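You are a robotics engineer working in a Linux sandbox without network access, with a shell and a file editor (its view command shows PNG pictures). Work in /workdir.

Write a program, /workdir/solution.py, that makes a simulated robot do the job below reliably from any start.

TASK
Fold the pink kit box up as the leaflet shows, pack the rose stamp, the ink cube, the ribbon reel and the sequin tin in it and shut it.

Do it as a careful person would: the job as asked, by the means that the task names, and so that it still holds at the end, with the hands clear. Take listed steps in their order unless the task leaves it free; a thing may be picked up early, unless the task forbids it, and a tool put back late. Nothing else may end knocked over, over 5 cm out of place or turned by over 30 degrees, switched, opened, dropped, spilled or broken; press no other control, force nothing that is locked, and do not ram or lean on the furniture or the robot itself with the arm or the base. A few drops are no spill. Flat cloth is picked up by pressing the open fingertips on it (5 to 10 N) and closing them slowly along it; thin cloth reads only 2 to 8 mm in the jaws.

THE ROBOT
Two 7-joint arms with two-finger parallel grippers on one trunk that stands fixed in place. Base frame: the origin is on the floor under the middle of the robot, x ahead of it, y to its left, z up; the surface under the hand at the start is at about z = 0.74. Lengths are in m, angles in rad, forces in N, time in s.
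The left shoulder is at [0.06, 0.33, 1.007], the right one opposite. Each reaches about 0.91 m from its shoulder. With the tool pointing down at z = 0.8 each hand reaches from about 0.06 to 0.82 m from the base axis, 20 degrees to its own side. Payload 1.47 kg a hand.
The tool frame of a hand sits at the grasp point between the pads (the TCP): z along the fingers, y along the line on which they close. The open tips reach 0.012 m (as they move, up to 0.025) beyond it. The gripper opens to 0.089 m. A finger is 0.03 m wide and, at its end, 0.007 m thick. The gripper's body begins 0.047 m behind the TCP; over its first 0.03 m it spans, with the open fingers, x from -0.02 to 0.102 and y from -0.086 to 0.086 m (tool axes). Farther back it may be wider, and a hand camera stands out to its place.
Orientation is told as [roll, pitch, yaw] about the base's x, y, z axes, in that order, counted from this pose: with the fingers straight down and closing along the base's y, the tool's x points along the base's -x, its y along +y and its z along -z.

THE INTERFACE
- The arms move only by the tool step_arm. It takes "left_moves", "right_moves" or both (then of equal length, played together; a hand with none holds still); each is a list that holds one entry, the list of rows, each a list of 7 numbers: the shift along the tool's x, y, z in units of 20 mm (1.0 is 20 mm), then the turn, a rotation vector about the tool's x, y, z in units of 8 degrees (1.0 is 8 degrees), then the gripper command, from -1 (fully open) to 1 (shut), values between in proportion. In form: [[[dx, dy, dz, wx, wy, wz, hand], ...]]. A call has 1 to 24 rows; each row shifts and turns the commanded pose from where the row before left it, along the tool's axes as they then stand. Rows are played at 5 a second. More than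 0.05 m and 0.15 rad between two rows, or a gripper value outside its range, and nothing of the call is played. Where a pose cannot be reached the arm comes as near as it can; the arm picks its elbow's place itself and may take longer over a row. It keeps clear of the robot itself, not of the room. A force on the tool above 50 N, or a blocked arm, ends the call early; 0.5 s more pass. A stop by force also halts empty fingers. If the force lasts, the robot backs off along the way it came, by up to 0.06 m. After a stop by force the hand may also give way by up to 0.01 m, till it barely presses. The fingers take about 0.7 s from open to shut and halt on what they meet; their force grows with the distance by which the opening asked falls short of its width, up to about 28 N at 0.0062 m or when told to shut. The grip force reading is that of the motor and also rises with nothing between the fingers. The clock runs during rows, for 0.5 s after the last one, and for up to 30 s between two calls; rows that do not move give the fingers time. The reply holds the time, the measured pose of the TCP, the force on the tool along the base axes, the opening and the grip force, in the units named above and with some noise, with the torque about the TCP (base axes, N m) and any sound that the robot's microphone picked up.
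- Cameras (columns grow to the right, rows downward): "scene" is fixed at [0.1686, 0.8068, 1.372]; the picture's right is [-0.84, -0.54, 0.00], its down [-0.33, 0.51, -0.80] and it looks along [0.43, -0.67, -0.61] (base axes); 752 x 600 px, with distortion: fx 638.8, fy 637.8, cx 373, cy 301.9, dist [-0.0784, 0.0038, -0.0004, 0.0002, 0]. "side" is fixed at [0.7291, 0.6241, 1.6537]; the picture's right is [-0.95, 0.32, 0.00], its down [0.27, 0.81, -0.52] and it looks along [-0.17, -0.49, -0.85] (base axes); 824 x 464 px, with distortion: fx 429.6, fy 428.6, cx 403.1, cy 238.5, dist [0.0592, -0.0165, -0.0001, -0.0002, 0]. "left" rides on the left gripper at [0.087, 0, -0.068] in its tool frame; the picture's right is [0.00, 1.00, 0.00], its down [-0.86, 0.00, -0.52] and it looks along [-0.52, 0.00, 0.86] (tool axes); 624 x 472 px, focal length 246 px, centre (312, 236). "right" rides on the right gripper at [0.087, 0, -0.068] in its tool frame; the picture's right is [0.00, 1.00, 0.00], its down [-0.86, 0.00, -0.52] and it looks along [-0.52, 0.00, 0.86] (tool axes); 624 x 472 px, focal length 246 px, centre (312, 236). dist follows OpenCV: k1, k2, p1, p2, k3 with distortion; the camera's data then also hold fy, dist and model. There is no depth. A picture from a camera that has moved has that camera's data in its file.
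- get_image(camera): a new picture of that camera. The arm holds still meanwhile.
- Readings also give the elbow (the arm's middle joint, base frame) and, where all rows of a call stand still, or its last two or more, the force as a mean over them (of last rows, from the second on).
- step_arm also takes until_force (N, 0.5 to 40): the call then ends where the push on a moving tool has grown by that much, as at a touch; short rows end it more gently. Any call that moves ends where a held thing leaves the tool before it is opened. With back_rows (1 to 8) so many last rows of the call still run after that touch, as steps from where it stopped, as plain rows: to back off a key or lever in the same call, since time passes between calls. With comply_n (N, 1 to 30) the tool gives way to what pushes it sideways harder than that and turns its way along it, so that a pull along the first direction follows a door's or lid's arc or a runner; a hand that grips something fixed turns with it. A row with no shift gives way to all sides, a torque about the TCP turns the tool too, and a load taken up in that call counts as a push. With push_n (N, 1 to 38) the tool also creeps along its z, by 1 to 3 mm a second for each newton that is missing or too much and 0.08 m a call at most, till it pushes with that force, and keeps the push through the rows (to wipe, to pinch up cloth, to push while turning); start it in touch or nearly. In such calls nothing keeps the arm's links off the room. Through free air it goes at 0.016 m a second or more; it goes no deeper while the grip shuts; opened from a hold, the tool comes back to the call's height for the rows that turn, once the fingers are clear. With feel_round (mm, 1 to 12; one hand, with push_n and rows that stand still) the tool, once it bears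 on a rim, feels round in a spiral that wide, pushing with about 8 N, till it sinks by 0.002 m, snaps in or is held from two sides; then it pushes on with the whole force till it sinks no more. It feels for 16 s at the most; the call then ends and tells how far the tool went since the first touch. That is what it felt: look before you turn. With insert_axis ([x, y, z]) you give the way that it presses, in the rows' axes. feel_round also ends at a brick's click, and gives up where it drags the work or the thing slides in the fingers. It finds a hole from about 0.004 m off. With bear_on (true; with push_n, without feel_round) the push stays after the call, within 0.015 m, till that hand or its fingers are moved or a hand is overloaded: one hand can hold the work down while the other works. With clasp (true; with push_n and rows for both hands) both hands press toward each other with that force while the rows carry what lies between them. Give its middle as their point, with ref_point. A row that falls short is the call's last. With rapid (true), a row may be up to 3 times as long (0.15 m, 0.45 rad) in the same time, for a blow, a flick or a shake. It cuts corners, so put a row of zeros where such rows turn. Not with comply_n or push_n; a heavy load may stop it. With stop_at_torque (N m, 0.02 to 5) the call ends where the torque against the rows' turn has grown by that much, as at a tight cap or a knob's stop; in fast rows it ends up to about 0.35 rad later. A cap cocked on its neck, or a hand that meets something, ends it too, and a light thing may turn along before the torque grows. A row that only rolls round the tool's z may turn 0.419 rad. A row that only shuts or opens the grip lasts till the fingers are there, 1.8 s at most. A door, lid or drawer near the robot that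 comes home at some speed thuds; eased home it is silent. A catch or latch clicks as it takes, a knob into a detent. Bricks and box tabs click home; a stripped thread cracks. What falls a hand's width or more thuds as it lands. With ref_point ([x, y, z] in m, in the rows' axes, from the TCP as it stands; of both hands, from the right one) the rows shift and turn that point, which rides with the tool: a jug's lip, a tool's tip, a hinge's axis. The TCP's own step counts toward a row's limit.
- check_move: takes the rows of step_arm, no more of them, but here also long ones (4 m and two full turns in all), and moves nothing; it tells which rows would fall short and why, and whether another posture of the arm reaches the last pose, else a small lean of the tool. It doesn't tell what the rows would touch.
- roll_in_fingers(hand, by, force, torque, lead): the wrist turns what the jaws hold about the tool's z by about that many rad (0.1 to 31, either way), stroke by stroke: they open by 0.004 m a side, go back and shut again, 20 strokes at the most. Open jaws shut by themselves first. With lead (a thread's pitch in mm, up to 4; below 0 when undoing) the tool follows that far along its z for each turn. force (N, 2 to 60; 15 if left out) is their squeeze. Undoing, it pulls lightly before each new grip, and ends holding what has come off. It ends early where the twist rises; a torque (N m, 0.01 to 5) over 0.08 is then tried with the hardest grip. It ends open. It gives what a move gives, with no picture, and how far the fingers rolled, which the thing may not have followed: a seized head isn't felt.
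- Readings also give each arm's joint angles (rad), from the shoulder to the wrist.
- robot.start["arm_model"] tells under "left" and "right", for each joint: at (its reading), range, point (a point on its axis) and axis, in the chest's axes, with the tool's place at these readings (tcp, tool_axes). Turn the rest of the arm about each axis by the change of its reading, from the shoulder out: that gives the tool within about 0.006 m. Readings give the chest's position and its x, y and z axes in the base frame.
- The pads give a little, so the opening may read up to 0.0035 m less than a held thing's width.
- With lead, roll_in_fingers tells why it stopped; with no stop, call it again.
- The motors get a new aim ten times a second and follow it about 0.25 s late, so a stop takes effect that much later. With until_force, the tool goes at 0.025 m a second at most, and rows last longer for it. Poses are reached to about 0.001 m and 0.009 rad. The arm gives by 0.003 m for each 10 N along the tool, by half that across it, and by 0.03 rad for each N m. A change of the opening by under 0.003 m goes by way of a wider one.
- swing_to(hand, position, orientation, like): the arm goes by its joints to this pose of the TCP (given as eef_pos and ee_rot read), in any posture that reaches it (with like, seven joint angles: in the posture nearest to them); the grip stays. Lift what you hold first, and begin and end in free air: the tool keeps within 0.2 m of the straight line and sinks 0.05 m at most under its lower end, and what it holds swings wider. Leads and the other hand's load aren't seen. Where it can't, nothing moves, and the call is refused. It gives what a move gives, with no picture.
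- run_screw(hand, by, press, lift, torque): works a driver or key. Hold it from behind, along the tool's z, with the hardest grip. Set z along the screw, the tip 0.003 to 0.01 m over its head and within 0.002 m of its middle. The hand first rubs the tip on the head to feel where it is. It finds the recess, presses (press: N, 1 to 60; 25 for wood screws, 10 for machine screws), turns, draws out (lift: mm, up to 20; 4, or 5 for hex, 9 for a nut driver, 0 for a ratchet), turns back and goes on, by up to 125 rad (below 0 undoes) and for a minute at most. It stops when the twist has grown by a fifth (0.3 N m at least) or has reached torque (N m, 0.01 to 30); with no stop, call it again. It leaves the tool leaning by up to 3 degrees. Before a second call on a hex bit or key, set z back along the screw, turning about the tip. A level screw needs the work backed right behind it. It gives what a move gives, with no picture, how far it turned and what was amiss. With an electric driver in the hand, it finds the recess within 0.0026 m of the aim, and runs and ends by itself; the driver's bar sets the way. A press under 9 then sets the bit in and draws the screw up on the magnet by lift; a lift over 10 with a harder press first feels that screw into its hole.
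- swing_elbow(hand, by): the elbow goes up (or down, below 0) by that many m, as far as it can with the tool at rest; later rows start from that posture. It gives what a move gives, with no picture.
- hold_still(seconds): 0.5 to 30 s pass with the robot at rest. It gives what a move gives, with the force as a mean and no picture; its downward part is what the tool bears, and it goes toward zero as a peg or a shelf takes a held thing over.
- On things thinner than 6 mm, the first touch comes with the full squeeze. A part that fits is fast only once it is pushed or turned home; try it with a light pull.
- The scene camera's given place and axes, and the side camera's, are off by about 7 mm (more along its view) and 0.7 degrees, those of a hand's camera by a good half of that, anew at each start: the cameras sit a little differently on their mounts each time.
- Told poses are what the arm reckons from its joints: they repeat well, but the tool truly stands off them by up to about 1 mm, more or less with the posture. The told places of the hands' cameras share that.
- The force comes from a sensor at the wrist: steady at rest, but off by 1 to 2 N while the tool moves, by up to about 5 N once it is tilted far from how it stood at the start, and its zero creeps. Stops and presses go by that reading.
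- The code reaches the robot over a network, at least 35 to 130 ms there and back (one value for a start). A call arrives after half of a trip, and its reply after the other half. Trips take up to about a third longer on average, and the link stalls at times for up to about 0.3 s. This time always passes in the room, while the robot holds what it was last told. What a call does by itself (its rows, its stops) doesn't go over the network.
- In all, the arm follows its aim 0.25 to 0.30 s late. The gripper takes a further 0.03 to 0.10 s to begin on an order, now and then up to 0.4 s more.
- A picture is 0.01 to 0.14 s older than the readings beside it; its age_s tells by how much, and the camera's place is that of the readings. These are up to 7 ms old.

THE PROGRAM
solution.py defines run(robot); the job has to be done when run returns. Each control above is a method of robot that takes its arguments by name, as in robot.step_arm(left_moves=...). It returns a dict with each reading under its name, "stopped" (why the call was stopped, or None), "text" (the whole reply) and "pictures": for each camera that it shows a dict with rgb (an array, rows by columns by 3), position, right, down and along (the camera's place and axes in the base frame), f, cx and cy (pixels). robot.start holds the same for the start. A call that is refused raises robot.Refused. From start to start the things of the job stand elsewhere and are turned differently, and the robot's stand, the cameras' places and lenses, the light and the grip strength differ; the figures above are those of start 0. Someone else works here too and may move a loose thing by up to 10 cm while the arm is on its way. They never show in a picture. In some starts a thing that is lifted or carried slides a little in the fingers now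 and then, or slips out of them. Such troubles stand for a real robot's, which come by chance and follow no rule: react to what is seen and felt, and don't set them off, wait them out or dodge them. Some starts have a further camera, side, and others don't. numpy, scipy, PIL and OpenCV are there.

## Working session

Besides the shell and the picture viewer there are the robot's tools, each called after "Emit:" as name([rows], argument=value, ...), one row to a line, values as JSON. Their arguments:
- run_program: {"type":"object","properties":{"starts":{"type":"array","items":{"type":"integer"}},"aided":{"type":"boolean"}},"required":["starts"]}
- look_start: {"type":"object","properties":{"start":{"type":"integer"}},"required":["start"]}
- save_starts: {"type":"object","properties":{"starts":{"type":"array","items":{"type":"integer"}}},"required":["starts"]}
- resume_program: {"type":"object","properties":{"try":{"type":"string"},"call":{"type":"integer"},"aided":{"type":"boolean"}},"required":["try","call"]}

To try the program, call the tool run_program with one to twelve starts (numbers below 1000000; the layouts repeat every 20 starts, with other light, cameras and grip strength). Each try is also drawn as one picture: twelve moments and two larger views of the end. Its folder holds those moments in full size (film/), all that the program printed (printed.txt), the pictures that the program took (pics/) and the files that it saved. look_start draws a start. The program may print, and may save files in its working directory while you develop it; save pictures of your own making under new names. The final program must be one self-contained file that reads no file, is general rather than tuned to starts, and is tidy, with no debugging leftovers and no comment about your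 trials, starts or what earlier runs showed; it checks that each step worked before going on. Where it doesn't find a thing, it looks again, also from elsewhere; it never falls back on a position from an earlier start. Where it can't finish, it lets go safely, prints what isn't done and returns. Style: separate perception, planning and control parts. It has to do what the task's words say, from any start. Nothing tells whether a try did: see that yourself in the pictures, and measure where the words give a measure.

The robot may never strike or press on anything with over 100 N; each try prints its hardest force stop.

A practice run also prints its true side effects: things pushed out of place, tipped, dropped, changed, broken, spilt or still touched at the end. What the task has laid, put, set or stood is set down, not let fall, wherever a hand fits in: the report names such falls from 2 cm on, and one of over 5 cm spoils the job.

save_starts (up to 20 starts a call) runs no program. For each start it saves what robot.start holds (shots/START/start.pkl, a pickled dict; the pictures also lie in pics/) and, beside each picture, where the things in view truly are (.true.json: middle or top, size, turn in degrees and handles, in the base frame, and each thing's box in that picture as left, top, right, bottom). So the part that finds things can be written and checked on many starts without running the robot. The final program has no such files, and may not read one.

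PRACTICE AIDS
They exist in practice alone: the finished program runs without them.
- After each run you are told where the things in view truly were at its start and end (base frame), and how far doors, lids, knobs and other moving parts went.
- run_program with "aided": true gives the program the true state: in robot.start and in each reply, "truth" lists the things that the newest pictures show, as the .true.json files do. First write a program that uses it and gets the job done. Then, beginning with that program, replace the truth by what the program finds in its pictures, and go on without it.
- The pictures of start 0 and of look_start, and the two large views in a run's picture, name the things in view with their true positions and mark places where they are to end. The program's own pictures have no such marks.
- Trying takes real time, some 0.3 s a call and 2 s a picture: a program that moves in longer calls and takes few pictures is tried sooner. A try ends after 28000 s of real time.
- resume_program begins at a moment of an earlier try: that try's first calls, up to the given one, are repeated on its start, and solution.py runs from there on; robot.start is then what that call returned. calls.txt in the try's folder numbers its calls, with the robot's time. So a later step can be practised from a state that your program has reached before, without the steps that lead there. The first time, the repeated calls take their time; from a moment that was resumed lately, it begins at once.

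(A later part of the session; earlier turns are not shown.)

```bash
cd /workdir && cat src/d_arms.py src/z_dbg.py mk.py P.py lg ed.py; ls runs | tail -30
```

```text
# =============================================================================
# Control: the arms
# =============================================================================

TOOL_DOWN = np.diag([-1.0, 1.0, -1.0])
FAST = 35.0  # mm a row
ELBOW_DRIFT = 14.0  # mm a row, at most
ELBOW_ROOM = 130.0


class Arms:
    """Moves the hands through absolute poses in the base frame."""

    def __init__(self, robot):
        self.robot = robot
        self.reading = robot.start
        self.aim = {hand: self.pose(hand) for hand in SIDES}
        self.models = robot.start["arm_model"]
        self.table_ends = dict.fromkeys(SIDES, 500.0)
        self.unloaded = {}
        self.clicks = 0

    def pose(self, hand):
        axes = Rotation.from_euler("xyz", self.reading[hand + "_ee_rot"]).as_matrix() @ TOOL_DOWN
        gap = float(np.clip(1000 * self.reading[hand + "_finger_gap"], 0, OPEN))
        return Pose(1000 * np.array(self.reading[hand + "_eef_pos"]), axes, gap)

    def force(self, hand):
        return np.array(self.reading[hand + "_wrist_force"])

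    def _note(self, reading):
        self.reading = reading
        self.clicks += reading["text"].count("click")

    def _rows(self, hand, path):
        """The rows that lead from the hand's aim through a path of near poses."""
        rows = []
        for last, pose in zip([self.aim[hand]] + path, path):
            grip = np.clip(1 - 2 * pose.gap / OPEN, -1, 1)
            rows.append(np.r_[last.axes.T @ (pose.tcp - last.tcp) / 20, twist_between(last, pose) / 8, grip].tolist())
        return rows

    def play(self, paths, carrying=False, elbows_in=False, **options):
        """Play equally long paths, one for each hand; returns why it was stopped, or None."""
        while length := len(next(iter(paths.values()))):
            count = min([length % 24 or 24] + [self.mind_elbow(hand) for hand in paths if elbows_in])
            moves = {hand + "_moves": [self._rows(hand, path[:count])] for hand, path in paths.items()}
            self._note(self.robot.step_arm(**moves, **options))
            stopped = self.reading["stopped"]
            if row := re.search(r"row (\d+)", stopped or ""):
                count = int(np.clip(int(row[1]), 1, count))
            if "out of reach" in self.reading["text"]:
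                stopped = stopped or "a pose was out of reach"
            for hand, path in paths.items():
                self.aim[hand] = self.pose(hand)._replace(gap=path[count - 1].gap) if stopped else path[count - 1]
            if stopped and (carrying or "left the tool" not in stopped):
                return stopped
            # Card that slides off a finger also counts as a thing leaving the tool: catch up and go on.
            paths = {hand: (between(self.aim[hand], path[count - 1], 3) if stopped else []) + path[count:]
                     for hand, path in paths.items()}
        return None

    def move(self, hand, poses, step=FAST, settle=0, **options):
        """Go through the poses and rest for some rows; returns why it was stopped, or None."""
        return self.play({hand: subdivide(self.aim[hand], poses, step) + [poses[-1]] * settle}, **options)

    def go(self, hand, poses, step=FAST, settle=0, **options):
        """A move that has to arrive."""
        self.together({hand: poses}, step, settle, **options)

    def together(self, poses, step=FAST, settle=0, **options):
        """Take each hand through its poses, all at once; they have to arrive."""
        paths = {hand: subdivide(self.aim[hand], poses[hand], step) for hand in poses}
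        rows = max(map(len, paths.values())) + settle
        stopped = self.play({hand: path + path[-1:] * (rows - len(path)) for hand, path in paths.items()}, **options)
        if stopped:
            raise Trouble(stopped)

    def wait(self, seconds):
        if seconds:
            self._note(self.robot.hold_still(seconds=seconds))

    def touch(self, hand, by, force, step=2.0):
        """Shift until the push has grown by force; tells whether it did."""
        return self.move(hand, [shifted(self.aim[hand], by)], step, until_force=force) is not None

    def grip(self, hand, gap):
        self.move(hand, [self.aim[hand]._replace(gap=gap)], settle=2)
        return self.pose(hand).gap

    def give(self, hand, force):
        """How far past its place the hand must aim to press down with this force; a loaded wrist also gives outward."""
        outward = unit((self.aim[hand].tcp - shoulder(hand)) * (X + Y))
        return -force * (0.4 * Z + 0.25 * outward)

    def bear_down(self, hand, force, air):
        """Come down through air mm, press without dragging, and keep the push while the other hand works."""
        zero = self.force(hand)
        near = shifted(self.aim[hand], -air * Z)
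        self.go(hand, [near, shifted(near, self.give(hand, force))], 3.0)
        for _ in range(3):
            drag = (self.force(hand) - zero) * (X + Y)
            self.move(hand, [shifted(self.aim[hand], 0.8 * drag)], 2.0, 2, push_n=force, bear_on=True,
                      insert_axis=(near.axes.T @ -Z).tolist())
            if np.linalg.norm((self.force(hand) - zero)[:2]) < 2.0:
                break
        self.unloaded[hand] = near

    def lift(self, hand, height, **options):
        """Raise the fingertips to this z at least, first easing off any push."""
        poses = [self.unloaded.pop(hand)] if hand in self.unloaded else []
        start = (poses or [self.aim[hand]])[0]
        if height > tip_of(start)[2] + 1:
            path = subdivide(self.aim[hand], poses + [shifted(start, 4 * Z)], 5.0) if poses else []
            self.go(hand, path + [shifted(start, (height - tip_of(start)[2]) * Z)], settle=1, **options)
            self.aim[hand] = self.pose(hand)._replace(gap=start.gap)

    def swing(self, hand, pose, joints):
        """Go through free air to a pose, in the posture nearest to these joint angles."""
        self._note(self.robot.swing_to(
            hand=hand, position=(pose.tcp / 1000).tolist(), like=joints.tolist(),
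            orientation=Rotation.from_matrix(pose.axes @ TOOL_DOWN).as_euler("xyz").tolist()))
        self.aim[hand] = self.pose(hand)._replace(gap=self.aim[hand].gap)
        if self.reading["stopped"]:
            raise Trouble(self.reading["stopped"])

    def mind_elbow(self, hand):
        """Draw the elbow in if it nears the table's end, where a wall may stand; returns how many rows are safe to play."""
        def outward():
            return SIDES[hand] * 1000 * self.reading[hand + "_elbow"][1]

        limit = self.table_ends[hand] - ELBOW_ROOM
        if outward() > limit - 2 * ELBOW_DRIFT:
            joints = np.array(self.reading[hand + "_joint angles"])
            with suppress(self.robot.Refused):
                self.swing(hand, self.aim[hand], elbow_shifted(self.models[hand], joints, -50 * SIDES[hand]))
        return max(2, int((limit - outward()) / ELBOW_DRIFT))




# ---------------- development layer ----------------
import pickle, sys, time, traceback
SH={'inner wall':'IW','wall top':'WT','front wall':'FW','back wall':'BW','lid':'LID','lid flap':'FL','left lid wing':'LW','right lid wing':'RW','left side':'LS','right side':'RS','left front ear':'LFE','right front ear':'RFE','left back ear':'LBE','right back ear':'RBE'}
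FINE=()
class D: n=0; T={}; prev={}; log=[]; job=None; t=0; f=None; marks={}; out=[]
def say(*a): D.f.write(' '.join(map(str,a))+'\n'); D.f.flush()
def f1(v): return ','.join(f'{x:.1f}' for x in v)
def tr():
    o={SH[n[13:]]:t['now'] for n,t in D.T.items() if 'now' in t and n[13:] in SH}
    return ' '.join(f'{k}={o[k]:.{int(k in FINE)}f}' for k in SH.values() if k in o and abs(o[k]-D.prev.get(k,0))>(0.25 if k in FINE else 1.4) and not D.prev.update({k:o[k]}))
def true_angle(panel,ls):
    n=panel.replace('near','left' if ls>0 else 'right').replace('far','right' if ls>0 else 'left').replace('wing','lid wing').replace('flap','lid flap')
    return D.T.get('pink kit box '+n,{}).get('now')
def spy(robot):
    class R:
        start=robot.start; Refused=robot.Refused
        def __getattr__(s,k):
            def f(**kw):
                r=getattr(robot,k)(**kw); D.n+=1; D.t=r.get('t',D.t)
                D.T.update({t['name']:t for t in r.get('truth',[])})
                for p in r.get('pictures',{}).values(): p['call']=D.n
                if k=='step_arm' and D.job.scene.frame:
                    fr=D.job.scene.frame; st=[x.name for x in traceback.extract_stack() if x.name not in('f','play','go','together','move','stroke','<lambda>','run','accomplish','<module>','w','_run_code','_run_module_as_main')][-2:]
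                    A=Arms(s); A.reading=r
                    b=D.T.get('pink kit box'); b=f"b{b['centre'][0]*1000:.0f},{b['centre'][1]*1000:.0f},{b['yaw']:.0f}"+(f" tilt{b['tilt']}" if b['tilt'] else '') if b else ''
                    if b==D.prev.get('b'): b=''
                    else: D.prev['b']=b
                    say(f' {D.n}','/'.join(st),*[f"{h[0]} {f1(fr.to_local(tip_of(A.pose(h))))} g{A.pose(h).gap:.1f}/{r[h+'_grip_force']:.0f} F{f1(A.force(h)@fr.axes)}" for h in SIDES if h+'_moves' in kw],b,tr())
                if k=='swing_to': say(f' {D.n} SWING',kw['hand'],f1(1000*np.array(r[kw['hand']+'_elbow'])),'off',f1(1000*(np.array(r[kw['hand']+'_eef_pos'])-kw['position'])))
                if k!='get_image': D.el.write(f"{D.n} {k} "+' '.join(f"{h[0]} {f1(1000*np.array(r[h+'_eef_pos']))} yaw {np.degrees(r[h+'_ee_rot'][2]):.0f} el {f1(1000*np.array(r[h+'_elbow']))} q {f1(r[h+'_joint angles'])}" for h in SIDES)+'\n'); D.el.flush()
                for l in r['text'].split('\n'):
                    if not l.startswith(('t:','left_','right_','chest','taken','stops so','hardest')) and 'joints allow' not in l and 'as was asked' not in l and l.strip(): say(f'  [{D.n}]',l[:170])
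                return r
            return f
    return R()
_vi=View.__init__
def vi(s,camera,picture,gains,mount,hands):
    _vi(s,camera,picture,gains,mount,hands); s.rec=(camera,picture.get('call'),gains,mount,{h:tuple(p) for h,p in hands.items()})
View.__init__=vi
def fst(f): return f and (f.origin.copy(),f.yaw,f.lid_side)
def rec(kind,s,views,*a):
    D.log.append(dict(kind=kind,n=D.n,views=[v.rec for v in views],frame=fst(s.frame),angles=dict(s.shape.angles),firm=s.firm,things={k:tuple(v) for k,v in s.things.items()},args=a,T=dict(D.T)))
_fit=fit_box
def fit_box(*a,**k):
    f,q,fx=_fit(*a,**k); b=D.T.get('pink kit box')
    say(f'FIT {D.n} {f1(f.origin[:2])},{f.yaw:.1f} q{q:.2f}'+'*'*(not fx),f"err {f1(f.origin[:2]-1000*np.array(b['centre'][:2]))},{wrap(f.yaw-b['yaw'],180):.1f}" if b else '',tr()); return f,q,fx
_lg=lid_gap
def lid_gap(*a): g=_lg(*a); say("MEASURE",D.n,"lidgap",g,"true",true_angle("lid",1),true_angle("back wall",1)); return g
_tb,_me,_sp=Scene.follow_box,Scene.measure,Scene.spot
def tb(s,views,start=None): rec('track',s,views); return _tb(s,views,start)
def me(s,views,panel):
    rec('measure',s,views,panel); a=_me(s,views,panel); t=true_angle(panel,s.frame.lid_side)
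    say(f'MEASURE {D.n} {panel} {a} true {t}')
    if TRUST and t is not None and abs(a-t)>6: say('WRONG'); s.expect({panel:t}); return t
    return a
def sp(s,views,name,within=None):
    rec('spot',s,views,name,within); ok=_sp(s,views,name,within); t=D.T.get(name)
    say(f'SPOT {D.n} {name}',(f1(s.things[name].place[:2])+(f" err {f1(s.things[name].place[:2]-1000*np.array(t['centre'][:2]))} {KINDS[name].symmetry and wrap(s.things[name].yaw-t['yaw'],360/KINDS[name].symmetry):.0f}" if t else '')) if ok else 'no')
    if TRUST and t and (not ok and len(views)==1 or ok and np.linalg.norm(s.things[name].place[:2]-1000*np.array(t['centre'][:2]))>15):
        say('WRONG'); s.things[name]=Spot(vec(*1000*np.array(t['centre'][:2]),s.height),t['yaw']); return True
    return ok
Scene.follow_box,Scene.measure,Scene.spot=tb,me,sp
def state(j):
    s=j.scene; t=s.table
    return dict(n=D.n,t=D.t,frame=fst(s.frame),goal=fst(j.goal),angles=dict(s.shape.angles),firm=s.firm,things={k:tuple(v) for k,v in s.things.items()},table=t and {**t.__dict__,'frame':fst(t.frame)},
        holding=j.holding and tuple(j.holding),aim={h:tuple(p) for h,p in j.arms.aim.items()},unloaded={h:tuple(p) for h,p in j.arms.unloaded.items()},clicks=j.arms.clicks,models=j.arms.models,gains=j.eyes.gains,mounts=j.eyes.mounts)
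def restore(j,d):
    s=j.scene; D.n=d['n']; s.frame=Frame(*d['frame']); j.goal=Frame(*d['goal']); s.shape=Shape(d['angles']); s.firm=d['firm']; s.things={k:Spot(*v) for k,v in d['things'].items()}
    s.table=Table.__new__(Table); s.table.__dict__.update(d['table']); s.table.frame=Frame(*d['table']['frame']); j.holding=d['holding'] and Hold(*d['holding'])
    j.arms.aim={h:Pose(*p) for h,p in d['aim'].items()}; j.arms.unloaded={h:Pose(*p) for h,p in d['unloaded'].items()}; j.arms.clicks=d['clicks']; j.arms.models=d['models']; j.arms.table_ends=s.table.ends; j.eyes.gains=d['gains']; j.eyes.mounts=d['mounts']
_print=print
def print(*a): say('PRINT',D.n,*a); _print(D.n,*a)
def run(robot):
    D.f=open('log.txt','w'); D.el=open('elbow.txt','w'); r=spy(robot); r.start.setdefault('pictures',{}); r.start.setdefault('arm_model',{}); job=D.job=Job(r); first=0
    if RESUME:
        import base64,zlib
        first,d=min(pickle.loads(zlib.decompress(base64.b64decode(RESUME))),key=lambda e:abs(e[1]['t']-robot.start['t']) if 't' in e[1] else min(np.linalg.norm(e[1]['aim'][h][0]-job.arms.pose(h).tcp) for h in SIDES)); restore(job,d)
    try:
        for i,(what,step) in list(enumerate(job.steps()))[first:LAST]:
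            say(f'STEP {i} {what} call {D.n} t {D.t:.0f}'); D.marks[i]=state(job)
            if not accomplish(job,what,step,(Trouble,robot.Refused)): print('GAVE UP',what); break
        else: print('DONE',f't {D.t:.0f}')
    except Exception: print(traceback.format_exc()[-600:])
    finally: pickle.dump((D.log,D.marks),open('log.pkl','wb'))
"""mk.py final | mk.py [trust] [last=N] [from=RUN:STEP]"""
import sys,glob,pickle,zlib,base64,subprocess
A=dict((a.split('=')+[1])[:2] for a in sys.argv[1:])
s=''.join(open(f).read() for f in sorted(glob.glob('/workdir/src/[a-e]*.py')))
if 'final' not in A:
    R=None
    if 'from' in A:
        L=[]
        for e in A['from'].split(','):
            run,i=e.split(':')
            for f in sorted(glob.glob(f'/workdir/runs/{run}*/log.pkl')):
                d=pickle.load(open(f,'rb'))[1].get(int(i))
                if d: L.append((int(i),d)); print(f.split('/')[-2],'resume at call',d['n'])
        R=base64.b64encode(zlib.compress(pickle.dumps(L)))
    s+=open('/workdir/src/z_dbg.py').read()+f"TRUST={'trust' in A}; LAST={A.get('last')}; RESUME={R!r}\n"
    if 'tries' in A: s=s.replace('TRIES = 8',f"TRIES = {A['tries']}")
    if 'add' in A: s+=open(A['add']).read()
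open('/workdir/solution.py','w').write(s); exec(compile(s,'solution.py','exec'),{}); print(len(s.split('\n')),'lines'); subprocess.run('date')
# dev: load the perception parts
import glob,pickle,json,time,sys
src=''.join(open(f'/workdir/src/{n}').read() for n in sorted(__import__('os').listdir('/workdir/src')) if n[0] in 'abc' or n.startswith(('d_','e_')))
exec(compile(src,'src','exec'))
from vz import load,tile
from summ import truth
np.set_printoptions(precision=2,suppress=True,linewidth=200)
def start_views(s,cams=('left','right')):
    st=pickle.load(open(f'/workdir/shots/{s}/start.pkl','rb'))
    class R: start=st
    A=Arms(R); hands={h:A.pose(h) for h in SIDES}
    return [View(c,st['pictures'][c],white_balance(st['pictures'][c]),np.zeros(6),hands) for c in cams if c in st['pictures']]
def survey_views(run):
    log,z=pickle.load(open(f'/workdir/runs/{run}/views.pkl','rb'))
    gains={}; mounts={}; V=[]
    for c,p,h in log:
        gains.setdefault(c,white_balance(p)); mounts.setdefault(c,np.zeros(6))
        V.append(View(c,p,gains[c],mounts[c],{k:Pose(*v) for k,v in h.items()}))
    f=search_box(V[:2],Shape({}),z)
    f,q=fit_box(V[2:10],f,Shape({})); f,q=fit_box(V[2:10],f,Shape({}),mounts=[mounts[h] for h in SIDES])
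    return V,f,q
def u8(c): return np.ascontiguousarray(np.clip(c,0,255).astype(np.uint8)[:,:,::-1])
class Run:
    def __init__(s,pre):
        s.dir=sorted(glob.glob(f'/workdir/runs/{pre}*'))[0]; s.log,s.marks=pickle.load(open(s.dir+'/log.pkl','rb'))
        calls=[int(l.split()[0]) for l in open(s.dir+'/calls.txt') if 'get_image' in l]
        pics=sorted(glob.glob(s.dir+'/pics/*.png'),key=lambda p:int(p.split('/')[-1].split('_')[0]))
        s.pic=dict(zip(calls[::-1],pics[::-1]))
    def views(s,r): return [View(c,load(s.pic[n]),g,m,{k:Pose(*v) for k,v in h.items()}) for c,n,g,m,h in r['views']]
    def scene(s,r):
        S=Scene(); S.frame=Frame(*r['frame']); S.shape=Shape(r['angles']); S.firm=r['firm']; S.things={k:Spot(*v) for k,v in r['things'].items()}
        t=[m['table'] for m in s.marks.values() if m['table']]
        if t: S.table=Table.__new__(Table); S.table.__dict__.update(t[0]); S.table.frame=Frame(*t[0]['frame'])
        return S
    def at(s,n,kind=None,arg=None): return [r for r in s.log if r['n']==n and kind in(None,r['kind']) and (arg is None or r['args'][0]==arg)][0]
#!/bin/bash
# lg RUNprefix from to : moves without travel
f=$(ls -d /workdir/runs/$1*|head -1)/log.txt
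sed -n "/^STEP $2 /,/^STEP ${3:-99} /p" $f | grep -v -E '/travel |look_around|/lift |take_station' | sed -E 's/^FIT ([0-9]+) [^ ]+ /F\1 /; s/ [a-z_]+\/([a-z_]+) / \1 /' | cut -c1-140
def sub(path, old, new):
    path='/workdir/src/'+path; s=open(path).read(); assert s.count(old)==1,(path,old[:60],s.count(old)); open(path,'w').write(s.replace(old,new))
def cut(path, a, b, new):
    "replace from the start of a up to (not including) b"
    path='/workdir/src/'+path; s=open(path).read(); assert s.count(a)==1,(path,a,s.count(a)); i=s.index(a); j=s.index(b,i+1) if b else len(s); open(path,'w').write(s[:i]+new+s[j:])
045_start45
046_start45
047_start40
047_start43
047_start49
047_start50
047_start57
047_start59
048_start50
049_start57
050_start50
051_start57
052_start57
053_start57
054_start57
055_start57
056_start57
057_start63
057_start68
057_start69
057_start70
057_start73
057_start77
058_start68
059_start61
059_start64
059_start74
059_start75
059_start88
059_start97
```

```bash
cd /workdir && cp -r src v/src_ctx9 && echo 'SLANTS=(-6,-10,-14); FINE=("WT","IW")' > x2.py && ./py mk.py from=059_start75:9 last=10 tries=2 add=x2.py && grep lidgap runs/059*/log.txt
```

```text
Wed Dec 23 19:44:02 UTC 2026
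059_start75 resume at call 274
1743 lines
runs/059_start61/log.txt:MEASURE 457 lidgap 2 true 90.6 89.1
runs/059_start64/log.txt:MEASURE 488 lidgap 6 true 91.0 88.6
runs/059_start74/log.txt:MEASURE 584 lidgap 3 true 90.8 89.0
runs/059_start88/log.txt:MEASURE 526 lidgap 5 true 91.3 88.6
runs/059_start97/log.txt:MEASURE 454 lidgap 3 true 91.1 88.6
```

Emit:
resume_program(try="059_start75", call=274, aided=true)

```text
start 75: the program ran to its end; ended at 513 s after 22 calls; force stops 0; side effects: kit box is still touched; picture: runs/060_start75/film.png
truly, at the start (base frame, m): pink kit box middle [0.497, 0.007, 0.741], turned -17.0 degrees; rose stamp middle [0.668, -0.41, 0.751], turned 106.0 degrees; pink kit box inside top [0.498, 0.008, 0.743], turned -17.0 degrees; ink cube middle [0.62, 0.405, 0.75], turned -169.0 degrees; ribbon reel middle [0.455, -0.281, 0.75], turned 141.0 degrees; sequin tin middle [0.562, 0.425, 0.751], turned 178.0 degrees; pink kit box left lid wing middle [0.467, 0.253, 0.741], turned to 0.0 degrees (shut 90.0, open 0.0); pink kit box left back ear middle [0.425, 0.148, 0.741], turned to 0.0 degrees (shut 90.0, open 0.0); pink kit box lid middle [0.561, 0.222, 0.741], turned to 0.0 degrees (shut 90.0, open 0.0); pink kit box inner wall middle [0.448, -0.158, 0.741], turned to -0.0 degrees (shut 90.0, open 0.0); pink kit box lid flap middle [0.591, 0.322, 0.741], turned to 0.0 degrees (shut 90.0, open 0.0); pink kit box wall top middle [0.456, -0.131, 0.741], turned to -0.0 degrees (shut 90.0, open 0.0); pink kit box back wall middle [0.53, 0.117, 0.741], turned to -0.0 degrees (shut 90.0, open 0.0); pink kit box front wall middle [0.465, -0.103, 0.741], turned to -0.0 degrees (shut 90.0, open 0.0); pink kit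 box left front ear middle [0.36, -0.072, 0.741], turned to -0.0 degrees (shut 90.0, open 0.0); pink kit box right front ear middle [0.57, -0.135, 0.741], turned to -0.0 degrees (shut 90.0, open 0.0)
truly, at the end (base frame, m): pink kit box middle [0.441, 0.007, 0.741], turned 0.0 degrees; rose stamp middle [0.668, -0.41, 0.751], turned 106.0 degrees; pink kit box inside top [0.441, 0.009, 0.743], turned 0.0 degrees; ink cube middle [0.62, 0.405, 0.75], turned -169.0 degrees; ribbon reel middle [0.454, -0.336, 0.75], turned 140.0 degrees; sequin tin middle [0.562, 0.425, 0.751], turned 178.0 degrees; pink kit box wall top middle [0.441, -0.079, 0.793], turned to 82.0 degrees (shut 90.0, open 0.0); pink kit box inner wall middle [0.441, -0.075, 0.768], turned to 97.1 degrees (shut 90.0, open 0.0); pink kit box front wall middle [0.441, -0.082, 0.767], turned to 89.5 degrees (shut 90.0, open 0.0); pink kit box left back ear middle [0.385, 0.096, 0.767], turned to 83.8 degrees (shut 90.0, open 0.0); pink kit box back wall middle [0.441, 0.122, 0.742], turned to 0.3 degrees (shut 90.0, open 0.0); pink kit box right back ear middle [0.497, 0.096, 0.767], turned to 83.0 degrees (shut 90.0, open 0.0); pink kit box left front ear middle [0.386, -0.079, 0.768], turned to 89.6 degrees (shut 90.0, open 0.0); pink kit box right front ear middle [0.496, -0.079, 0.768], turned to 89.6 degrees (shut 90.0, open 0.0); pink kit box left side middle [0.356, 0.007, 0.767], turned to 88.9 degrees (shut 90.0, open 0.0); pink kit box right side middle [0.525, 0.007, 0.767], turned to 88.9 degrees (shut 90.0, open 0.0)
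truly, parts that move: pink kit box left lid wing turns from 90 (shut) to 0 (open) degrees: 0 at the start, 0 to 0 on the way, 0 at the end; pink kit box left back ear turns from 90 (shut) to 0 (open) degrees: 0 at the start, -28.9 to 159.7 on the way, 83.8 at the end; pink kit box lid turns from 90 (shut) to 0 (open) degrees: 0 at the start, -0.3 to 1.3 on the way, 0 at the end; pink kit box inner wall turns from 90 (shut) to 0 (open) degrees: -0 at the start, -0 to 109.3 on the way, 97.1 at the end; pink kit box lid flap turns from 90 (shut) to 0 (open) degrees: 0 at the start, 0 to 0 on the way, 0 at the end; pink kit box wall top turns from 90 (shut) to 0 (open) degrees: -0 at the start, -0.8 to 82.8 on the way, 82 at the end; pink kit box back wall turns from 90 (shut) to 0 (open) degrees: -0 at the start, -0.1 to 2.8 on the way, 0.3 at the end; pink kit box front wall turns from 90 (shut) to 0 (open) degrees: -0 at the start, -0.1 to 90.8 on the way, 89.5 at the end
296 DONE t 513
```

```bash
cd /workdir; ./lg 060 9 10; ./lg 059_start75 8 10 | head -70
```

```text
STEP 9 roll the inner wall over and lock it call 274 t 0
F277 q0.88* err 1.4,-0.1,-0.1 
 280 roll_inner_wall r 0.7,-165.8,44.4 g0.0/23 F0.0,0.6,-0.3  
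 281 roll_inner_wall r 1.1,-117.2,77.2 g14.3/0 F-0.3,-0.3,-0.1  IW=14.6 WT=4.2 FW=71 LFE=87 RFE=86
 282 roll_inner_wall r 1.4,-83.7,73.8 g28.9/0 F0.3,-1.5,0.5  IW=21.4 WT=9.6 FW=90 LFE=90 RFE=91
 283 roll_inner_wall r 0.9,-77.9,59.4 g48.1/0 F-0.2,-2.3,3.0  IW=31.8 WT=22.8 LFE=94 RFE=93
 284 roll_inner_wall r 1.1,-73.0,47.2 g51.3/2 F0.4,1.1,4.4  WT=43.0
 285 roll_inner_wall r 1.1,-74.3,38.3 g45.9/3 F0.4,1.3,4.3  IW=32.6 WT=64.4 FW=86 LFE=90 RFE=91
 286 roll_inner_wall r 0.6,-76.5,34.4 g36.7/6 F0.5,2.4,3.4  IW=53.4 LFE=89 RFE=89
 287 roll_inner_wall r 0.8,-76.4,30.4 g31.3/3 F-0.5,-0.9,5.5  IW=63.9 WT=69.0 FW=88 RS=87 LFE=91 RFE=91
 288 roll_inner_wall r 0.6,-77.0,26.8 g28.1/1 F-0.5,2.0,1.4  IW=64.8 WT=77.9 LS=88 RS=88
  [288] stopped in row 2 (right hand): the held thing left the tool; the commanded pose is now the measured one
 289 roll_inner_wall r 0.8,-77.8,26.2 g28.1/2 F0.9,2.6,2.5  IW=67.3
 290 roll_inner_wall r 0.1,-78.0,22.8 g27.3/2 F0.6,2.4,0.5  IW=71.1 WT=80.2
 291 lock_front r -0.4,-84.3,20.2 g48.3/1 F-0.6,1.9,1.4  IW=69.0 WT=82.8
 292 lock_front r 0.2,-88.9,18.1 g15.9/6 F-1.4,5.7,1.1  IW=109.3 WT=70.8 FW=90
 293 lock_front r 0.0,-84.2,20.1 g47.5/0 F0.1,0.1,-0.1  IW=106.5 WT=72.3
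 294 lock_front r 0.3,-84.8,63.5 g0.0/23 F0.0,0.3,-0.3  
 295 touch r 0.7,-84.3,54.9 g0.0/23 F-0.1,0.1,2.2  IW=97.1 WT=82.0
  [295] heard: click, click
 296 lock_front r -0.1,-84.9,63.5 g0.0/22 F0.0,0.3,-0.5  
PRINT 296 DONE t 513
STEP 8 raise the front wall call 207 t 361
 210 SWING right 126.9,-346.1,1296.9 off 0.1,-0.0,0.6
F215 q0.96 err -0.3,-1.6,0.1 
 218 SWING right 139.0,-348.9,1292.9 off -0.5,0.2,0.2
 220 touch r 0.7,-160.3,3.8 g88.8/0 F0.3,0.3,-0.3  
 221 get_under r -0.0,-149.9,3.2 g89.0/0 F0.1,-6.3,3.0  
 222 get_under r -0.1,-137.6,33.4 g89.0/1 F-1.7,-14.6,6.2 b442,-9,0 IW=22 WT=15
 223 get_under r -0.5,-158.4,3.8 g88.8/0 F0.3,0.2,-0.3  IW=6 WT=0
 224 get_under r -0.3,-142.6,22.2 g89.0/0 F-0.5,-9.4,1.5  IW=17 WT=9
 225 raise_front r 1.1,-147.2,31.7 g59.9/1 F0.5,-0.5,-1.0 b442,-6,0 IW=13 WT=7 FW=10
  [225] the right forearm leant on something, up to 36 N
  [225] stopped in row 7 (right hand): the arm was blocked (forearm on something outside); the commanded pose is now the measured one
PRINT 225 Could not raise the front wall: stopped in row 7 (right hand): the arm was blocked (forearm on something outside); the commanded p
  [226] the right forearm leant on something, up to 29 N
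  [226] stopped in row 2 (right hand): the arm was blocked (forearm on something outside); the commanded pose is now the measured one
  [227] the right forearm leant on something, up to 11 N
  [228] the right forearm leant on something, up to 11 N
 229 SWING right 163.9,-379.9,1280.9 off -0.1,-0.3,-0.1
  [229] the right forearm leant on something, up to 8 N
F248 q0.90 err -0.9,-0.7,0.1 
MEASURE 248 front wall 2.0 true 0.4
SPOT 248 rose stamp 666.0,-412.5 err -2.0,-2.5 -0
SPOT 248 ink cube 618.0,403.0 err -2.0,-2.0 1
SPOT 248 ribbon reel 453.0,-337.5 err -1.0,-1.5 0
SPOT 248 sequin tin 560.5,424.0 err -1.5,-1.0 0
F254 q1.00* err -0.7,-2.4,0.1 
F261 q0.95* err -0.3,-2.3,0.0 
 263 touch r -0.5,-159.4,3.7 g86.4/0 F0.3,0.3,-0.1  
 264 get_under r 1.3,-150.4,3.1 g88.0/4 F-0.0,-6.1,1.9  
 265 get_under r 1.1,-134.2,32.9 g88.3/5 F-0.4,-7.2,3.3  IW=33 WT=16
 266 get_under r 1.4,-158.8,4.2 g86.4/0 F0.2,0.3,-0.3  IW=13 WT=2
 267 get_under r 0.9,-141.3,21.4 g87.5/4 F-0.1,-5.3,1.2  IW=25 WT=10
 268 raise_front r 0.6,-145.6,49.3 g45.1/0 F-0.2,-0.3,-1.7  FW=15
 269 raise_front r 0.8,-55.7,83.8 g45.1/0 F-0.5,-1.2,0.1  IW=19 WT=8 FW=88 LS=86 RS=85 LFE=89 RFE=89
 270 raise_front r 1.4,-152.6,114.5 g44.8/0 F0.1,0.6,-0.4  IW=13 WT=3 FW=42 LFE=84 RFE=83
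F274 q0.87* err 1.1,1.6,-0.0 
MEASURE 274 front wall 46.0 true 42.2
STEP 9 roll the inner wall over and lock it call 274 t 476
F277 q0.91* err 1.1,0.4,-0.0 
 280 lock_front r 0.8,-165.9,44.5 g0.0/23 F-0.2,0.7,-0.2  
 281 lock_front r 1.1,-116.8,77.0 g14.0/0 F-0.2,-0.1,-0.3  IW=15 FW=72 LFE=87 RFE=86
 282 lock_front r 1.3,-84.0,73.3 g28.1/0 F0.7,-1.9,0.4  IW=22 WT=10 FW=90 LFE=90 RFE=91
 283 lock_front r 1.3,-78.0,59.8 g47.5/0 F-0.2,-2.2,3.2  IW=32 WT=22 LFE=94 RFE=93
 284 lock_front r 1.0,-74.2,47.2 g51.6/2 F0.8,0.5,4.1  WT=42
 285 lock_front r 1.3,-74.3,38.7 g45.6/3 F-0.2,1.7,5.2  WT=63 FW=87 LFE=91
 286 lock_front r 1.0,-76.8,34.8 g35.9/3 F0.5,2.1,3.3  IW=54 LFE=89 RFE=89
 287 lock_front r 1.0,-75.8,30.6 g30.8/2 F0.3,-0.5,5.8  IW=63 WT=69 FW=90 LS=87 RS=87 LFE=92 RFE=92
 288 lock_front r 0.5,-76.0,26.4 g28.1/3 F-1.7,-1.9,4.4  WT=80
 289 lock_front r 0.2,-76.1,22.7 g27.5/3 F-0.4,-1.8,3.8  IW=61 WT=88 LS=89 RS=89
 290 lock_front r 0.4,-81.1,20.4 g48.3/1 F-1.0,1.9,1.5  IW=63 WT=85 FW=88 LFE=89 RFE=89
 291 lock_front r 0.9,-87.6,19.1 g15.9/8 F-0.7,2.7,3.9  IW=110 WT=69 FW=90
 292 lock_front r 0.5,-81.7,19.9 g48.3/0 F-0.1,0.2,-0.3  
 293 lock_front r 0.4,-82.8,63.1 g0.0/23 F-0.1,0.5,0.5  IW=63 WT=46 FW=53 LFE=86 RFE=86
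 294 touch r 1.0,-81.3,54.6 g0.0/23 F-1.6,0.4,3.4  IW=72 WT=49 LFE=88 RFE=88
 295 lock_front r 0.1,-84.9,74.6 g47.5/0 F0.1,0.3,-0.4  IW=62 WT=46 FW=51 LFE=86 RFE=86
 296 lock_front r 1.0,-98.0,25.3 g52.9/13 F-3.8,-17.7,16.9  IW=37 WT=91 FW=20 LFE=83 RFE=83
 297 lock_front r -0.5,-93.7,17.2 g12.7/1 F0.6,0.3,1.1 b441,8,0 IW=90 WT=84 FW=19 LS=86 RS=86 LFE=96 RFE=96
 298 lock_front r -0.1,-85.4,20.0 g48.3/1 F-0.3,-1.2,1.4  IW=85 WT=74 FW=16 LFE=92 RFE=92
 299 lock_front r -0.1,-85.7,62.8 g0.0/23 F0.0,0.4,-0.4  IW=60 WT=52 FW=30 LFE=84 RFE=83
 300 touch r -0.0,-85.6,34.2 g0.0/23 F0.5,0.8,0.4  IW=78 WT=64 FW=16 LFE=87 RFE=87
 301 lock_front r -0.3,-85.3,74.1 g48.1/0 F0.1,0.1,-0.4  IW=47 WT=39 FW=30 LFE=84 RFE=83
 302 lock_front r -0.3,-86.3,19.1 g48.3/0 F0.5,0.1,0.6  IW=84 WT=71 FW=3
 303 lock_front r -0.0,-94.0,16.6 g10.8/0 F1.2,0.5,1.7  IW=89 WT=82 FW=10 LFE=90 RFE=90
 304 lock_front r -0.3,-85.3,19.4 g48.3/0 F-0.0,-0.9,1.1  IW=83 WT=73 FW=8 LFE=87 RFE=87
 305 lock_front r -0.1,-86.0,62.4 g0.0/23 F0.2,0.3,-0.3  IW=60 WT=52 FW=21 LFE=84 RFE=83
 306 touch r -0.7,-86.2,33.1 g0.0/22 F0.0,0.3,-0.6  
 307 lock_front r -0.2,-85.3,73.5 g47.5/0 F-0.1,0.5,-0.3  
 308 lock_front r 0.1,-86.2,18.2 g47.5/0 F-0.2,0.3,1.6  IW=84 WT=73 FW=3 RFE=85
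 309 lock_front r -0.4,-94.5,16.4 g8.1/1 F0.9,2.6,1.1  IW=89 WT=82 FW=5 LFE=89 RFE=89
 310 lock_front r 0.0,-85.9,18.6 g48.1/1 F0.1,-0.4,0.8  IW=83 WT=75 FW=7 LFE=87 RFE=87
```

```bash
cd /workdir && echo 'SLANTS=(4,-10,-14); FINE=("WT","IW")' > x2.py && ./py mk.py from=059_start75:9 last=10 tries=2 add=x2.py
```

```text
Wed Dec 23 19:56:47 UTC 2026
059_start75 resume at call 274
1743 lines
```

Emit:
resume_program(try="059_start75", call=274, aided=true)

```text
start 75: the program ran to its end; ended at 654 s after 95 calls; force stops 0; side effects: none; picture: runs/061_start75/film.png
truly, at the start (base frame, m): pink kit box middle [0.497, 0.007, 0.741], turned -17.0 degrees; rose stamp middle [0.668, -0.41, 0.751], turned 106.0 degrees; pink kit box inside top [0.498, 0.008, 0.743], turned -17.0 degrees; ink cube middle [0.62, 0.405, 0.75], turned -169.0 degrees; ribbon reel middle [0.455, -0.281, 0.75], turned 141.0 degrees; sequin tin middle [0.562, 0.425, 0.751], turned 178.0 degrees; pink kit box left lid wing middle [0.467, 0.253, 0.741], turned to 0.0 degrees (shut 90.0, open 0.0); pink kit box left back ear middle [0.425, 0.148, 0.741], turned to 0.0 degrees (shut 90.0, open 0.0); pink kit box lid middle [0.561, 0.222, 0.741], turned to 0.0 degrees (shut 90.0, open 0.0); pink kit box inner wall middle [0.448, -0.158, 0.741], turned to -0.0 degrees (shut 90.0, open 0.0); pink kit box lid flap middle [0.591, 0.322, 0.741], turned to 0.0 degrees (shut 90.0, open 0.0); pink kit box wall top middle [0.456, -0.131, 0.741], turned to -0.0 degrees (shut 90.0, open 0.0); pink kit box back wall middle [0.53, 0.117, 0.741], turned to -0.0 degrees (shut 90.0, open 0.0); pink kit box front wall middle [0.465, -0.103, 0.741], turned to -0.0 degrees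 (shut 90.0, open 0.0); pink kit box left front ear middle [0.36, -0.072, 0.741], turned to -0.0 degrees (shut 90.0, open 0.0); pink kit box right front ear middle [0.57, -0.135, 0.741], turned to -0.0 degrees (shut 90.0, open 0.0)
truly, at the end (base frame, m): pink kit box middle [0.443, 0.005, 0.741], turned 0.0 degrees; rose stamp middle [0.668, -0.41, 0.751], turned 106.0 degrees; pink kit box inside top [0.443, 0.006, 0.743], turned 0.0 degrees; ink cube middle [0.62, 0.405, 0.75], turned -169.0 degrees; ribbon reel middle [0.454, -0.336, 0.75], turned 140.0 degrees; sequin tin middle [0.562, 0.425, 0.751], turned 178.0 degrees; pink kit box wall top middle [0.443, -0.116, 0.785], turned to 43.7 degrees (shut 90.0, open 0.0); pink kit box inner wall middle [0.443, -0.093, 0.798], turned to 62.8 degrees (shut 90.0, open 0.0); pink kit box front wall middle [0.443, -0.101, 0.761], turned to 50.9 degrees (shut 90.0, open 0.0); pink kit box right back ear middle [0.5, 0.094, 0.768], turned to 82.9 degrees (shut 90.0, open 0.0); pink kit box left back ear middle [0.387, 0.094, 0.768], turned to 83.7 degrees (shut 90.0, open 0.0); pink kit box left front ear middle [0.387, -0.083, 0.768], turned to 85.7 degrees (shut 90.0, open 0.0); pink kit box right front ear middle [0.499, -0.083, 0.768], turned to 85.5 degrees (shut 90.0, open 0.0); pink kit box right side middle [0.528, 0.005, 0.767], turned to 87.8 degrees (shut 90.0, open 0.0); pink kit box left side middle [0.358, 0.005, 0.767], turned to 88.1 degrees (shut 90.0, open 0.0); pink kit box back wall middle [0.443, 0.12, 0.742], turned to 0.0 degrees (shut 90.0, open 0.0)
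truly, parts that move: pink kit box left lid wing turns from 90 (shut) to 0 (open) degrees: 0 at the start, 0 to 0 on the way, -0 at the end; pink kit box left back ear turns from 90 (shut) to 0 (open) degrees: 0 at the start, 0 to 83.8 on the way, 83.7 at the end; pink kit box lid turns from 90 (shut) to 0 (open) degrees: 0 at the start, -0.5 to 0 on the way, -0.5 at the end; pink kit box inner wall turns from 90 (shut) to 0 (open) degrees: -0 at the start, -0 to 111.1 on the way, 62.8 at the end; pink kit box lid flap turns from 90 (shut) to 0 (open) degrees: 0 at the start, 0 to 0.1 on the way, 0.1 at the end; pink kit box wall top turns from 90 (shut) to 0 (open) degrees: -0 at the start, -0 to 83.1 on the way, 43.7 at the end; pink kit box back wall turns from 90 (shut) to 0 (open) degrees: -0 at the start, -0 to 0.4 on the way, 0 at the end; pink kit box front wall turns from 90 (shut) to 0 (open) degrees: -0 at the start, -0 to 90.7 on the way, 50.9 at the end
322 Could not roll the inner wall over and lock it: the tabs did not click
365 Could not roll the inner wall over and lock it: stopped in row 12 (right hand): the arm was blocked (forearm on something outside); the commanded pose is now the measured one
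369 GAVE UP roll the inner wall over and lock it
```

```bash
cd /workdir; ./lg 061 9 10
```

```text
STEP 9 roll the inner wall over and lock it call 274 t 0
F277 q0.88* err 1.5,-0.1,-0.1 
 280 roll_inner_wall r 0.8,-165.8,44.7 g0.0/23 F0.0,0.5,-0.4  
 281 roll_inner_wall r 0.9,-117.3,77.4 g14.0/0 F0.4,-0.2,-0.6  IW=14.7 WT=4.2 FW=71 LFE=87 RFE=86
 282 roll_inner_wall r 1.3,-84.0,74.0 g28.1/0 F1.3,-1.9,0.5  IW=21.2 WT=9.4 FW=90 LFE=90 RFE=91
 283 roll_inner_wall r 0.9,-77.7,59.2 g47.3/0 F-1.0,-2.6,3.1  IW=32.2 WT=23.2 LFE=93 RFE=92
 284 roll_inner_wall r 1.2,-73.0,47.2 g51.3/3 F0.3,1.6,4.4  IW=33.3 WT=42.3
 285 roll_inner_wall r 1.3,-74.7,38.4 g45.6/3 F-0.3,1.0,4.7  IW=33.9 WT=63.3 FW=86 LFE=90 RFE=91
 286 roll_inner_wall r 1.4,-76.8,34.9 g35.9/5 F-0.9,1.4,6.4  IW=58.0 WT=60.5 RFE=89
 287 roll_inner_wall r 1.3,-75.9,30.9 g31.3/4 F-0.0,-1.2,4.5  IW=65.8 WT=66.4 FW=89 RS=87 LFE=92 RFE=92
 288 roll_inner_wall r 0.6,-75.9,26.7 g28.1/3 F-1.0,-1.5,3.5  IW=66.2 WT=76.0 LS=88
 289 roll_inner_wall r 0.3,-75.9,22.9 g27.5/3 F-0.9,-1.4,4.0  IW=65.2 WT=83.1 RS=89
 290 lock_front r 0.3,-81.0,20.4 g48.9/2 F-0.8,2.5,1.0  IW=66.5 WT=81.7 FW=88 LFE=89 RFE=89
 291 lock_front r 1.0,-86.1,18.3 g21.6/5 F0.7,0.6,2.1  IW=98.9 WT=72.7 FW=90
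 292 lock_front r 0.9,-81.4,19.9 g47.5/0 F-0.5,1.1,0.9  IW=81.3 WT=68.6 FW=87
 293 lock_front r 0.5,-85.3,64.8 g10.5/28 F-3.5,-3.7,5.1  IW=52.0 WT=50.8 FW=47 LFE=85 RFE=85
 294 touch r 0.6,-88.6,52.2 g8.9/28 F-3.4,-4.3,5.8  IW=53.7 WT=69.7 FW=33
 295 lock_front r 0.7,-84.3,62.5 g8.1/28 F-0.2,-2.7,3.0  IW=52.5 WT=56.2 FW=43 RS=87
 297 roll_inner_wall r 0.5,-76.1,43.2 g51.6/2 F-0.4,-2.7,0.4  IW=53.0 WT=44.2 FW=77 LS=86 RS=86 LFE=88 RFE=88
 298 roll_inner_wall r 1.3,-76.5,35.1 g45.1/2 F0.3,-2.4,1.6  IW=60.6 WT=50.9 FW=79
 299 roll_inner_wall r 1.2,-77.5,31.9 g36.7/3 F0.3,0.4,2.0  IW=80.5 WT=45.5 FW=83 RS=87
 300 roll_inner_wall r 0.6,-77.0,28.0 g31.3/2 F-0.4,-2.8,2.2  IW=79.3 WT=58.8 FW=86 LS=89 RS=89
 301 roll_inner_wall r 0.1,-76.0,23.8 g27.5/2 F0.5,-2.3,-0.3  IW=79.6 WT=67.2 FW=90 LFE=90 RFE=90
 302 roll_inner_wall r 0.0,-76.1,20.6 g28.1/3 F-1.8,-2.8,1.7  IW=81.1 WT=69.6
 303 lock_front r -0.1,-79.6,18.8 g47.5/1 F-0.7,2.2,-0.1  IW=83.1 WT=64.6 FW=87
 304 lock_front r 1.3,-88.2,17.1 g15.1/10 F1.7,2.3,1.0  IW=110.7 WT=69.3 FW=90
 305 lock_front r 0.7,-79.8,19.0 g48.3/1 F0.4,1.5,-0.3  IW=84.1 WT=63.2 FW=87
 306 lock_front r 0.9,-85.3,63.5 g11.6/28 F-2.4,-4.2,5.6 b441,6,0 IW=55.7 WT=48.6 FW=48 LFE=85 RFE=85
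 307 touch r 1.0,-89.2,53.3 g9.2/28 F-3.3,-3.9,4.4  IW=56.7 WT=65.1 FW=35 RFE=83
 308 lock_front r 1.1,-84.2,63.3 g8.4/28 F-1.0,-3.3,3.4  IW=55.0 WT=52.9 FW=45 RS=87
 310 roll_inner_wall r 0.8,-75.1,44.5 g50.8/2 F-0.8,-3.0,0.9  IW=59.6 FW=83 RS=85 LFE=89 RFE=89
 311 roll_inner_wall r 0.8,-75.9,36.1 g45.1/2 F-0.8,-2.8,1.7  IW=61.3 WT=45.9 FW=85
 312 roll_inner_wall r 0.9,-77.7,31.5 g34.8/4 F0.1,-2.2,-0.3  IW=76.0 WT=51.7
 313 roll_inner_wall r 0.6,-76.8,28.3 g31.3/3 F0.8,-3.6,-0.3  IW=79.9 WT=56.7 FW=89 LFE=91 RFE=91
 314 roll_inner_wall r 0.3,-76.7,25.0 g28.1/3 F0.9,-1.8,-0.7  IW=83.9 WT=61.2
  [314] stopped in row 2 (right hand): the held thing left the tool; the commanded pose is now the measured one
 315 roll_inner_wall r -0.0,-77.4,25.3 g28.1/2 F0.6,-1.8,-0.2  WT=61.9
 316 roll_inner_wall r -0.4,-78.3,22.6 g24.8/2 F-1.4,-3.1,1.2  IW=90.6 WT=63.2 RS=87
 317 lock_front r -0.1,-82.0,20.9 g47.5/1 F-0.1,2.0,0.3  IW=88.4 WT=60.8 LFE=89 RFE=89
 318 lock_front r 0.1,-88.8,18.1 g15.1/15 F2.4,5.4,-1.8  IW=111.1 WT=68.9 FW=90
 319 lock_front r 0.2,-81.7,20.9 g48.1/0 F0.4,0.6,0.4  IW=86.0 WT=62.9 FW=87
 320 lock_front r -0.4,-83.7,63.7 g0.0/23 F-0.1,0.1,0.0  IW=64.7 WT=45.1 FW=52 LFE=86 RFE=86
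 321 touch r 0.5,-82.2,54.7 g0.0/23 F-1.2,0.9,3.5  IW=73.3 WT=48.2 LS=90 RS=90 LFE=87 RFE=87
 322 lock_front r -0.6,-85.4,62.8 g0.0/23 F0.2,0.2,-0.1  IW=64.9 WT=45.3 LS=88 RS=88 LFE=86 RFE=86
PRINT 322 Could not roll the inner wall over and lock it: the tabs did not click
  [324] stopped in row 8 (left hand): the held thing left the tool; the commanded pose is now the measured one
F344 q0.90 err -1.6,-0.6,-0.3 
SPOT 344 rose stamp 665.5,-412.0 err -2.5,-2.0 -0
SPOT 344 ink cube 618.5,403.5 err -1.5,-1.5 1
SPOT 344 ribbon reel 453.0,-337.0 err -1.0,-1.0 0
SPOT 344 sequin tin 561.5,423.0 err -0.5,-2.0 0
F349 q0.67 err -1.8,-24.5,-0.3 
F349 q0.67 err -1.8,-24.5,-0.3 
F354 q1.00 err -1.4,-0.8,-0.3 
F364 q0.72 err -1.7,-24.2,-0.3 
  [365] the right forearm leant on something, up to 59 N
  [365] stopped in row 12 (right hand): the arm was blocked (forearm on something outside); the commanded pose is now the measured one
PRINT 365 Could not roll the inner wall over and lock it: stopped in row 12 (right hand): the arm was blocked (forearm on something outside)
 366 SWING right 150.8,-384.9,1285.0 off -0.3,-0.5,0.2
  [366] the right forearm leant on something, up to 37 N
PRINT 369 GAVE UP roll the inner wall over and lock it
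```

```bash
cd /workdir && for r in 057_start63 057_start69 057_start70 057_start73 057_start77 059_start61 059_start64 059_start74 059_start88 059_start97; do echo $r; ./lg $r 9 10 | grep -B5 -m1 "heard" | cut -c1-120; done
```

```text
057_start63
 174 lock_front r 0.2,-82.7,19.5 g48.5/2 F-0.3,2.0,0.4  IW=55 WT=95
 175 lock_front r 0.3,-88.6,18.6 g16.0/6 F-1.2,4.3,2.6 b495,-80,0 IW=105 WT=76
 176 lock_front r 0.0,-83.2,19.7 g48.5/0 F-0.3,-0.4,-0.1  IW=101 WT=78
 177 lock_front r 0.4,-84.1,62.9 g0.0/22 F-0.6,-0.1,-0.1  
 178 touch r 1.0,-83.4,53.9 g0.0/22 F-0.0,-0.3,1.3  IW=91 WT=88
  [178] heard: click, click
057_start69
 198 lock_front r -0.7,-84.1,19.6 g47.9/0 F0.3,0.4,-0.2  
 199 lock_front r -0.5,-87.9,17.3 g15.7/8 F2.0,4.5,-0.2  IW=110
 200 lock_front r -0.1,-83.3,20.0 g47.6/0 F0.2,0.2,-0.3 b496,-10,0 IW=104 WT=75
 201 lock_front r -0.7,-84.6,63.2 g0.0/23 F0.1,0.4,-0.4  
 202 touch r 0.1,-84.1,54.2 g0.0/23 F0.4,0.4,1.6  IW=96 WT=84
  [202] heard: click, click
057_start70
 189 lock_front r -0.4,-83.1,19.7 g48.4/1 F-1.5,1.7,1.2  WT=92
 190 lock_front r 0.1,-87.3,18.4 g15.6/6 F-0.8,6.5,-0.1 b495,-81,1 IW=109 WT=71 FW=90
 191 lock_front r -0.0,-83.5,19.9 g48.4/0 F-0.1,-0.4,-0.3  IW=104 WT=75
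 192 lock_front r 0.5,-84.2,62.9 g0.0/20 F-0.0,-0.2,-0.1  
 193 touch r 0.3,-84.3,54.3 g0.0/20 F-0.6,-1.3,1.6  IW=96 WT=84
  [193] heard: click, click
057_start73
 251 lock_front r -0.5,-83.6,19.4 g47.5/0 F0.3,0.4,-0.1 b442,-82,1 
 252 lock_front r 0.2,-86.7,16.2 g15.6/8 F0.2,7.6,0.0  WT=71
 253 lock_front r 0.3,-83.4,20.0 g47.9/0 F0.3,0.1,-0.2  IW=104 WT=75
 254 lock_front r -0.2,-84.5,63.1 g0.0/23 F0.3,0.3,-0.1  
 255 touch r 0.3,-83.5,54.8 g0.0/22 F-0.5,0.5,1.9  IW=96 WT=83
  [255] heard: click, click
057_start77
 192 lock_front l -0.5,-82.1,20.6 g48.1/1 F0.5,3.0,-0.2  
 193 lock_front l -0.2,-87.4,19.4 g15.6/7 F-2.3,5.4,2.9  IW=105 WT=75 FW=90
 194 lock_front l -0.3,-83.2,20.3 g47.6/0 F0.0,0.0,-0.4  IW=99 WT=80
 195 lock_front l 0.0,-84.1,63.0 g0.0/22 F-0.1,0.1,-0.7  
 196 touch l 0.2,-84.1,54.7 g0.0/22 F-0.7,-0.5,1.2  IW=95 WT=84
  [196] heard: click, click
059_start61
 231 lock_front r -0.0,-83.1,20.8 g48.7/2 F-1.2,1.8,2.3  IW=53
 232 lock_front r -0.2,-87.4,18.8 g15.7/6 F-0.4,6.0,1.6  IW=107 WT=73 FW=90
 233 lock_front r -0.2,-84.1,19.4 g47.9/0 F-0.8,0.0,-0.3  IW=99 WT=80
 234 lock_front r 0.2,-85.0,63.2 g0.0/21 F-0.7,0.0,-0.4  
 235 touch r 0.9,-84.5,54.3 g0.0/21 F-2.1,-1.1,2.8 b543,-8,0 IW=95 WT=84
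  [235] heard: click, click
059_start64
 242 lock_front r 0.2,-82.7,20.2 g48.5/2 F-1.3,3.1,1.0  
 243 lock_front r -0.1,-86.4,18.4 g15.6/7 F0.4,9.1,-0.9  IW=109 WT=71 FW=90
 244 lock_front r -0.1,-82.5,20.4 g48.5/0 F-0.5,0.6,-0.3  IW=104 WT=75
 245 lock_front r -0.0,-83.7,63.0 g0.0/22 F-0.4,1.0,0.0  
 246 touch r 0.5,-83.5,54.0 g0.0/23 F-0.4,0.1,2.2  IW=96 WT=83
  [246] heard: click, click
059_start74
 315 lock_front r 0.2,-76.3,27.0 g29.3/2 F-1.1,1.9,4.8  IW=43 WT=97 FW=88
 316 lock_front r -0.7,-75.5,21.8 g27.5/2 F-0.4,3.0,0.4  IW=52
 317 lock_front r -0.1,-82.5,19.9 g48.7/2 F-0.5,2.2,0.7  
 318 lock_front r -0.7,-87.5,18.4 g15.7/6 F-1.2,6.0,2.4 b497,-7,0 IW=104 WT=77 FW=90
 319 lock_front r 0.1,-83.6,19.7 g48.1/0 F-0.4,0.1,-0.8  IW=98 WT=81
  [319] heard: click, click
059_start88
 223 lock_front r 0.1,-83.0,20.6 g48.3/2 F-1.2,2.2,2.1  
 224 lock_front r 0.1,-87.5,19.2 g15.6/6 F-0.3,7.9,1.5 b392,-60,0 IW=105 WT=75
 225 lock_front r -0.1,-83.6,19.5 g47.6/0 F-0.2,-0.3,-0.6 b392,-61,0 IW=99 WT=80
 226 lock_front r 0.3,-84.4,63.1 g0.0/18 F-0.2,0.2,-0.6  
 227 touch r 0.3,-84.8,54.3 g0.0/17 F-0.8,-0.6,1.6  IW=90 WT=90
  [227] heard: click, click
059_start97
 235 lock_front l -0.3,-82.9,19.1 g47.6/0 F0.8,-0.2,0.3  
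 236 lock_front l -1.0,-87.8,15.9 g15.5/9 F2.1,6.1,0.1  IW=110
 237 lock_front l -0.4,-83.1,19.9 g48.0/0 F0.8,-0.2,0.0  IW=104 WT=75
 238 lock_front l 0.2,-84.9,63.4 g0.0/20 F0.8,-0.2,0.1  
 239 touch l 0.4,-84.4,54.0 g0.0/19 F0.3,-1.6,3.9  IW=95 WT=84
  [239] heard: click, click
```

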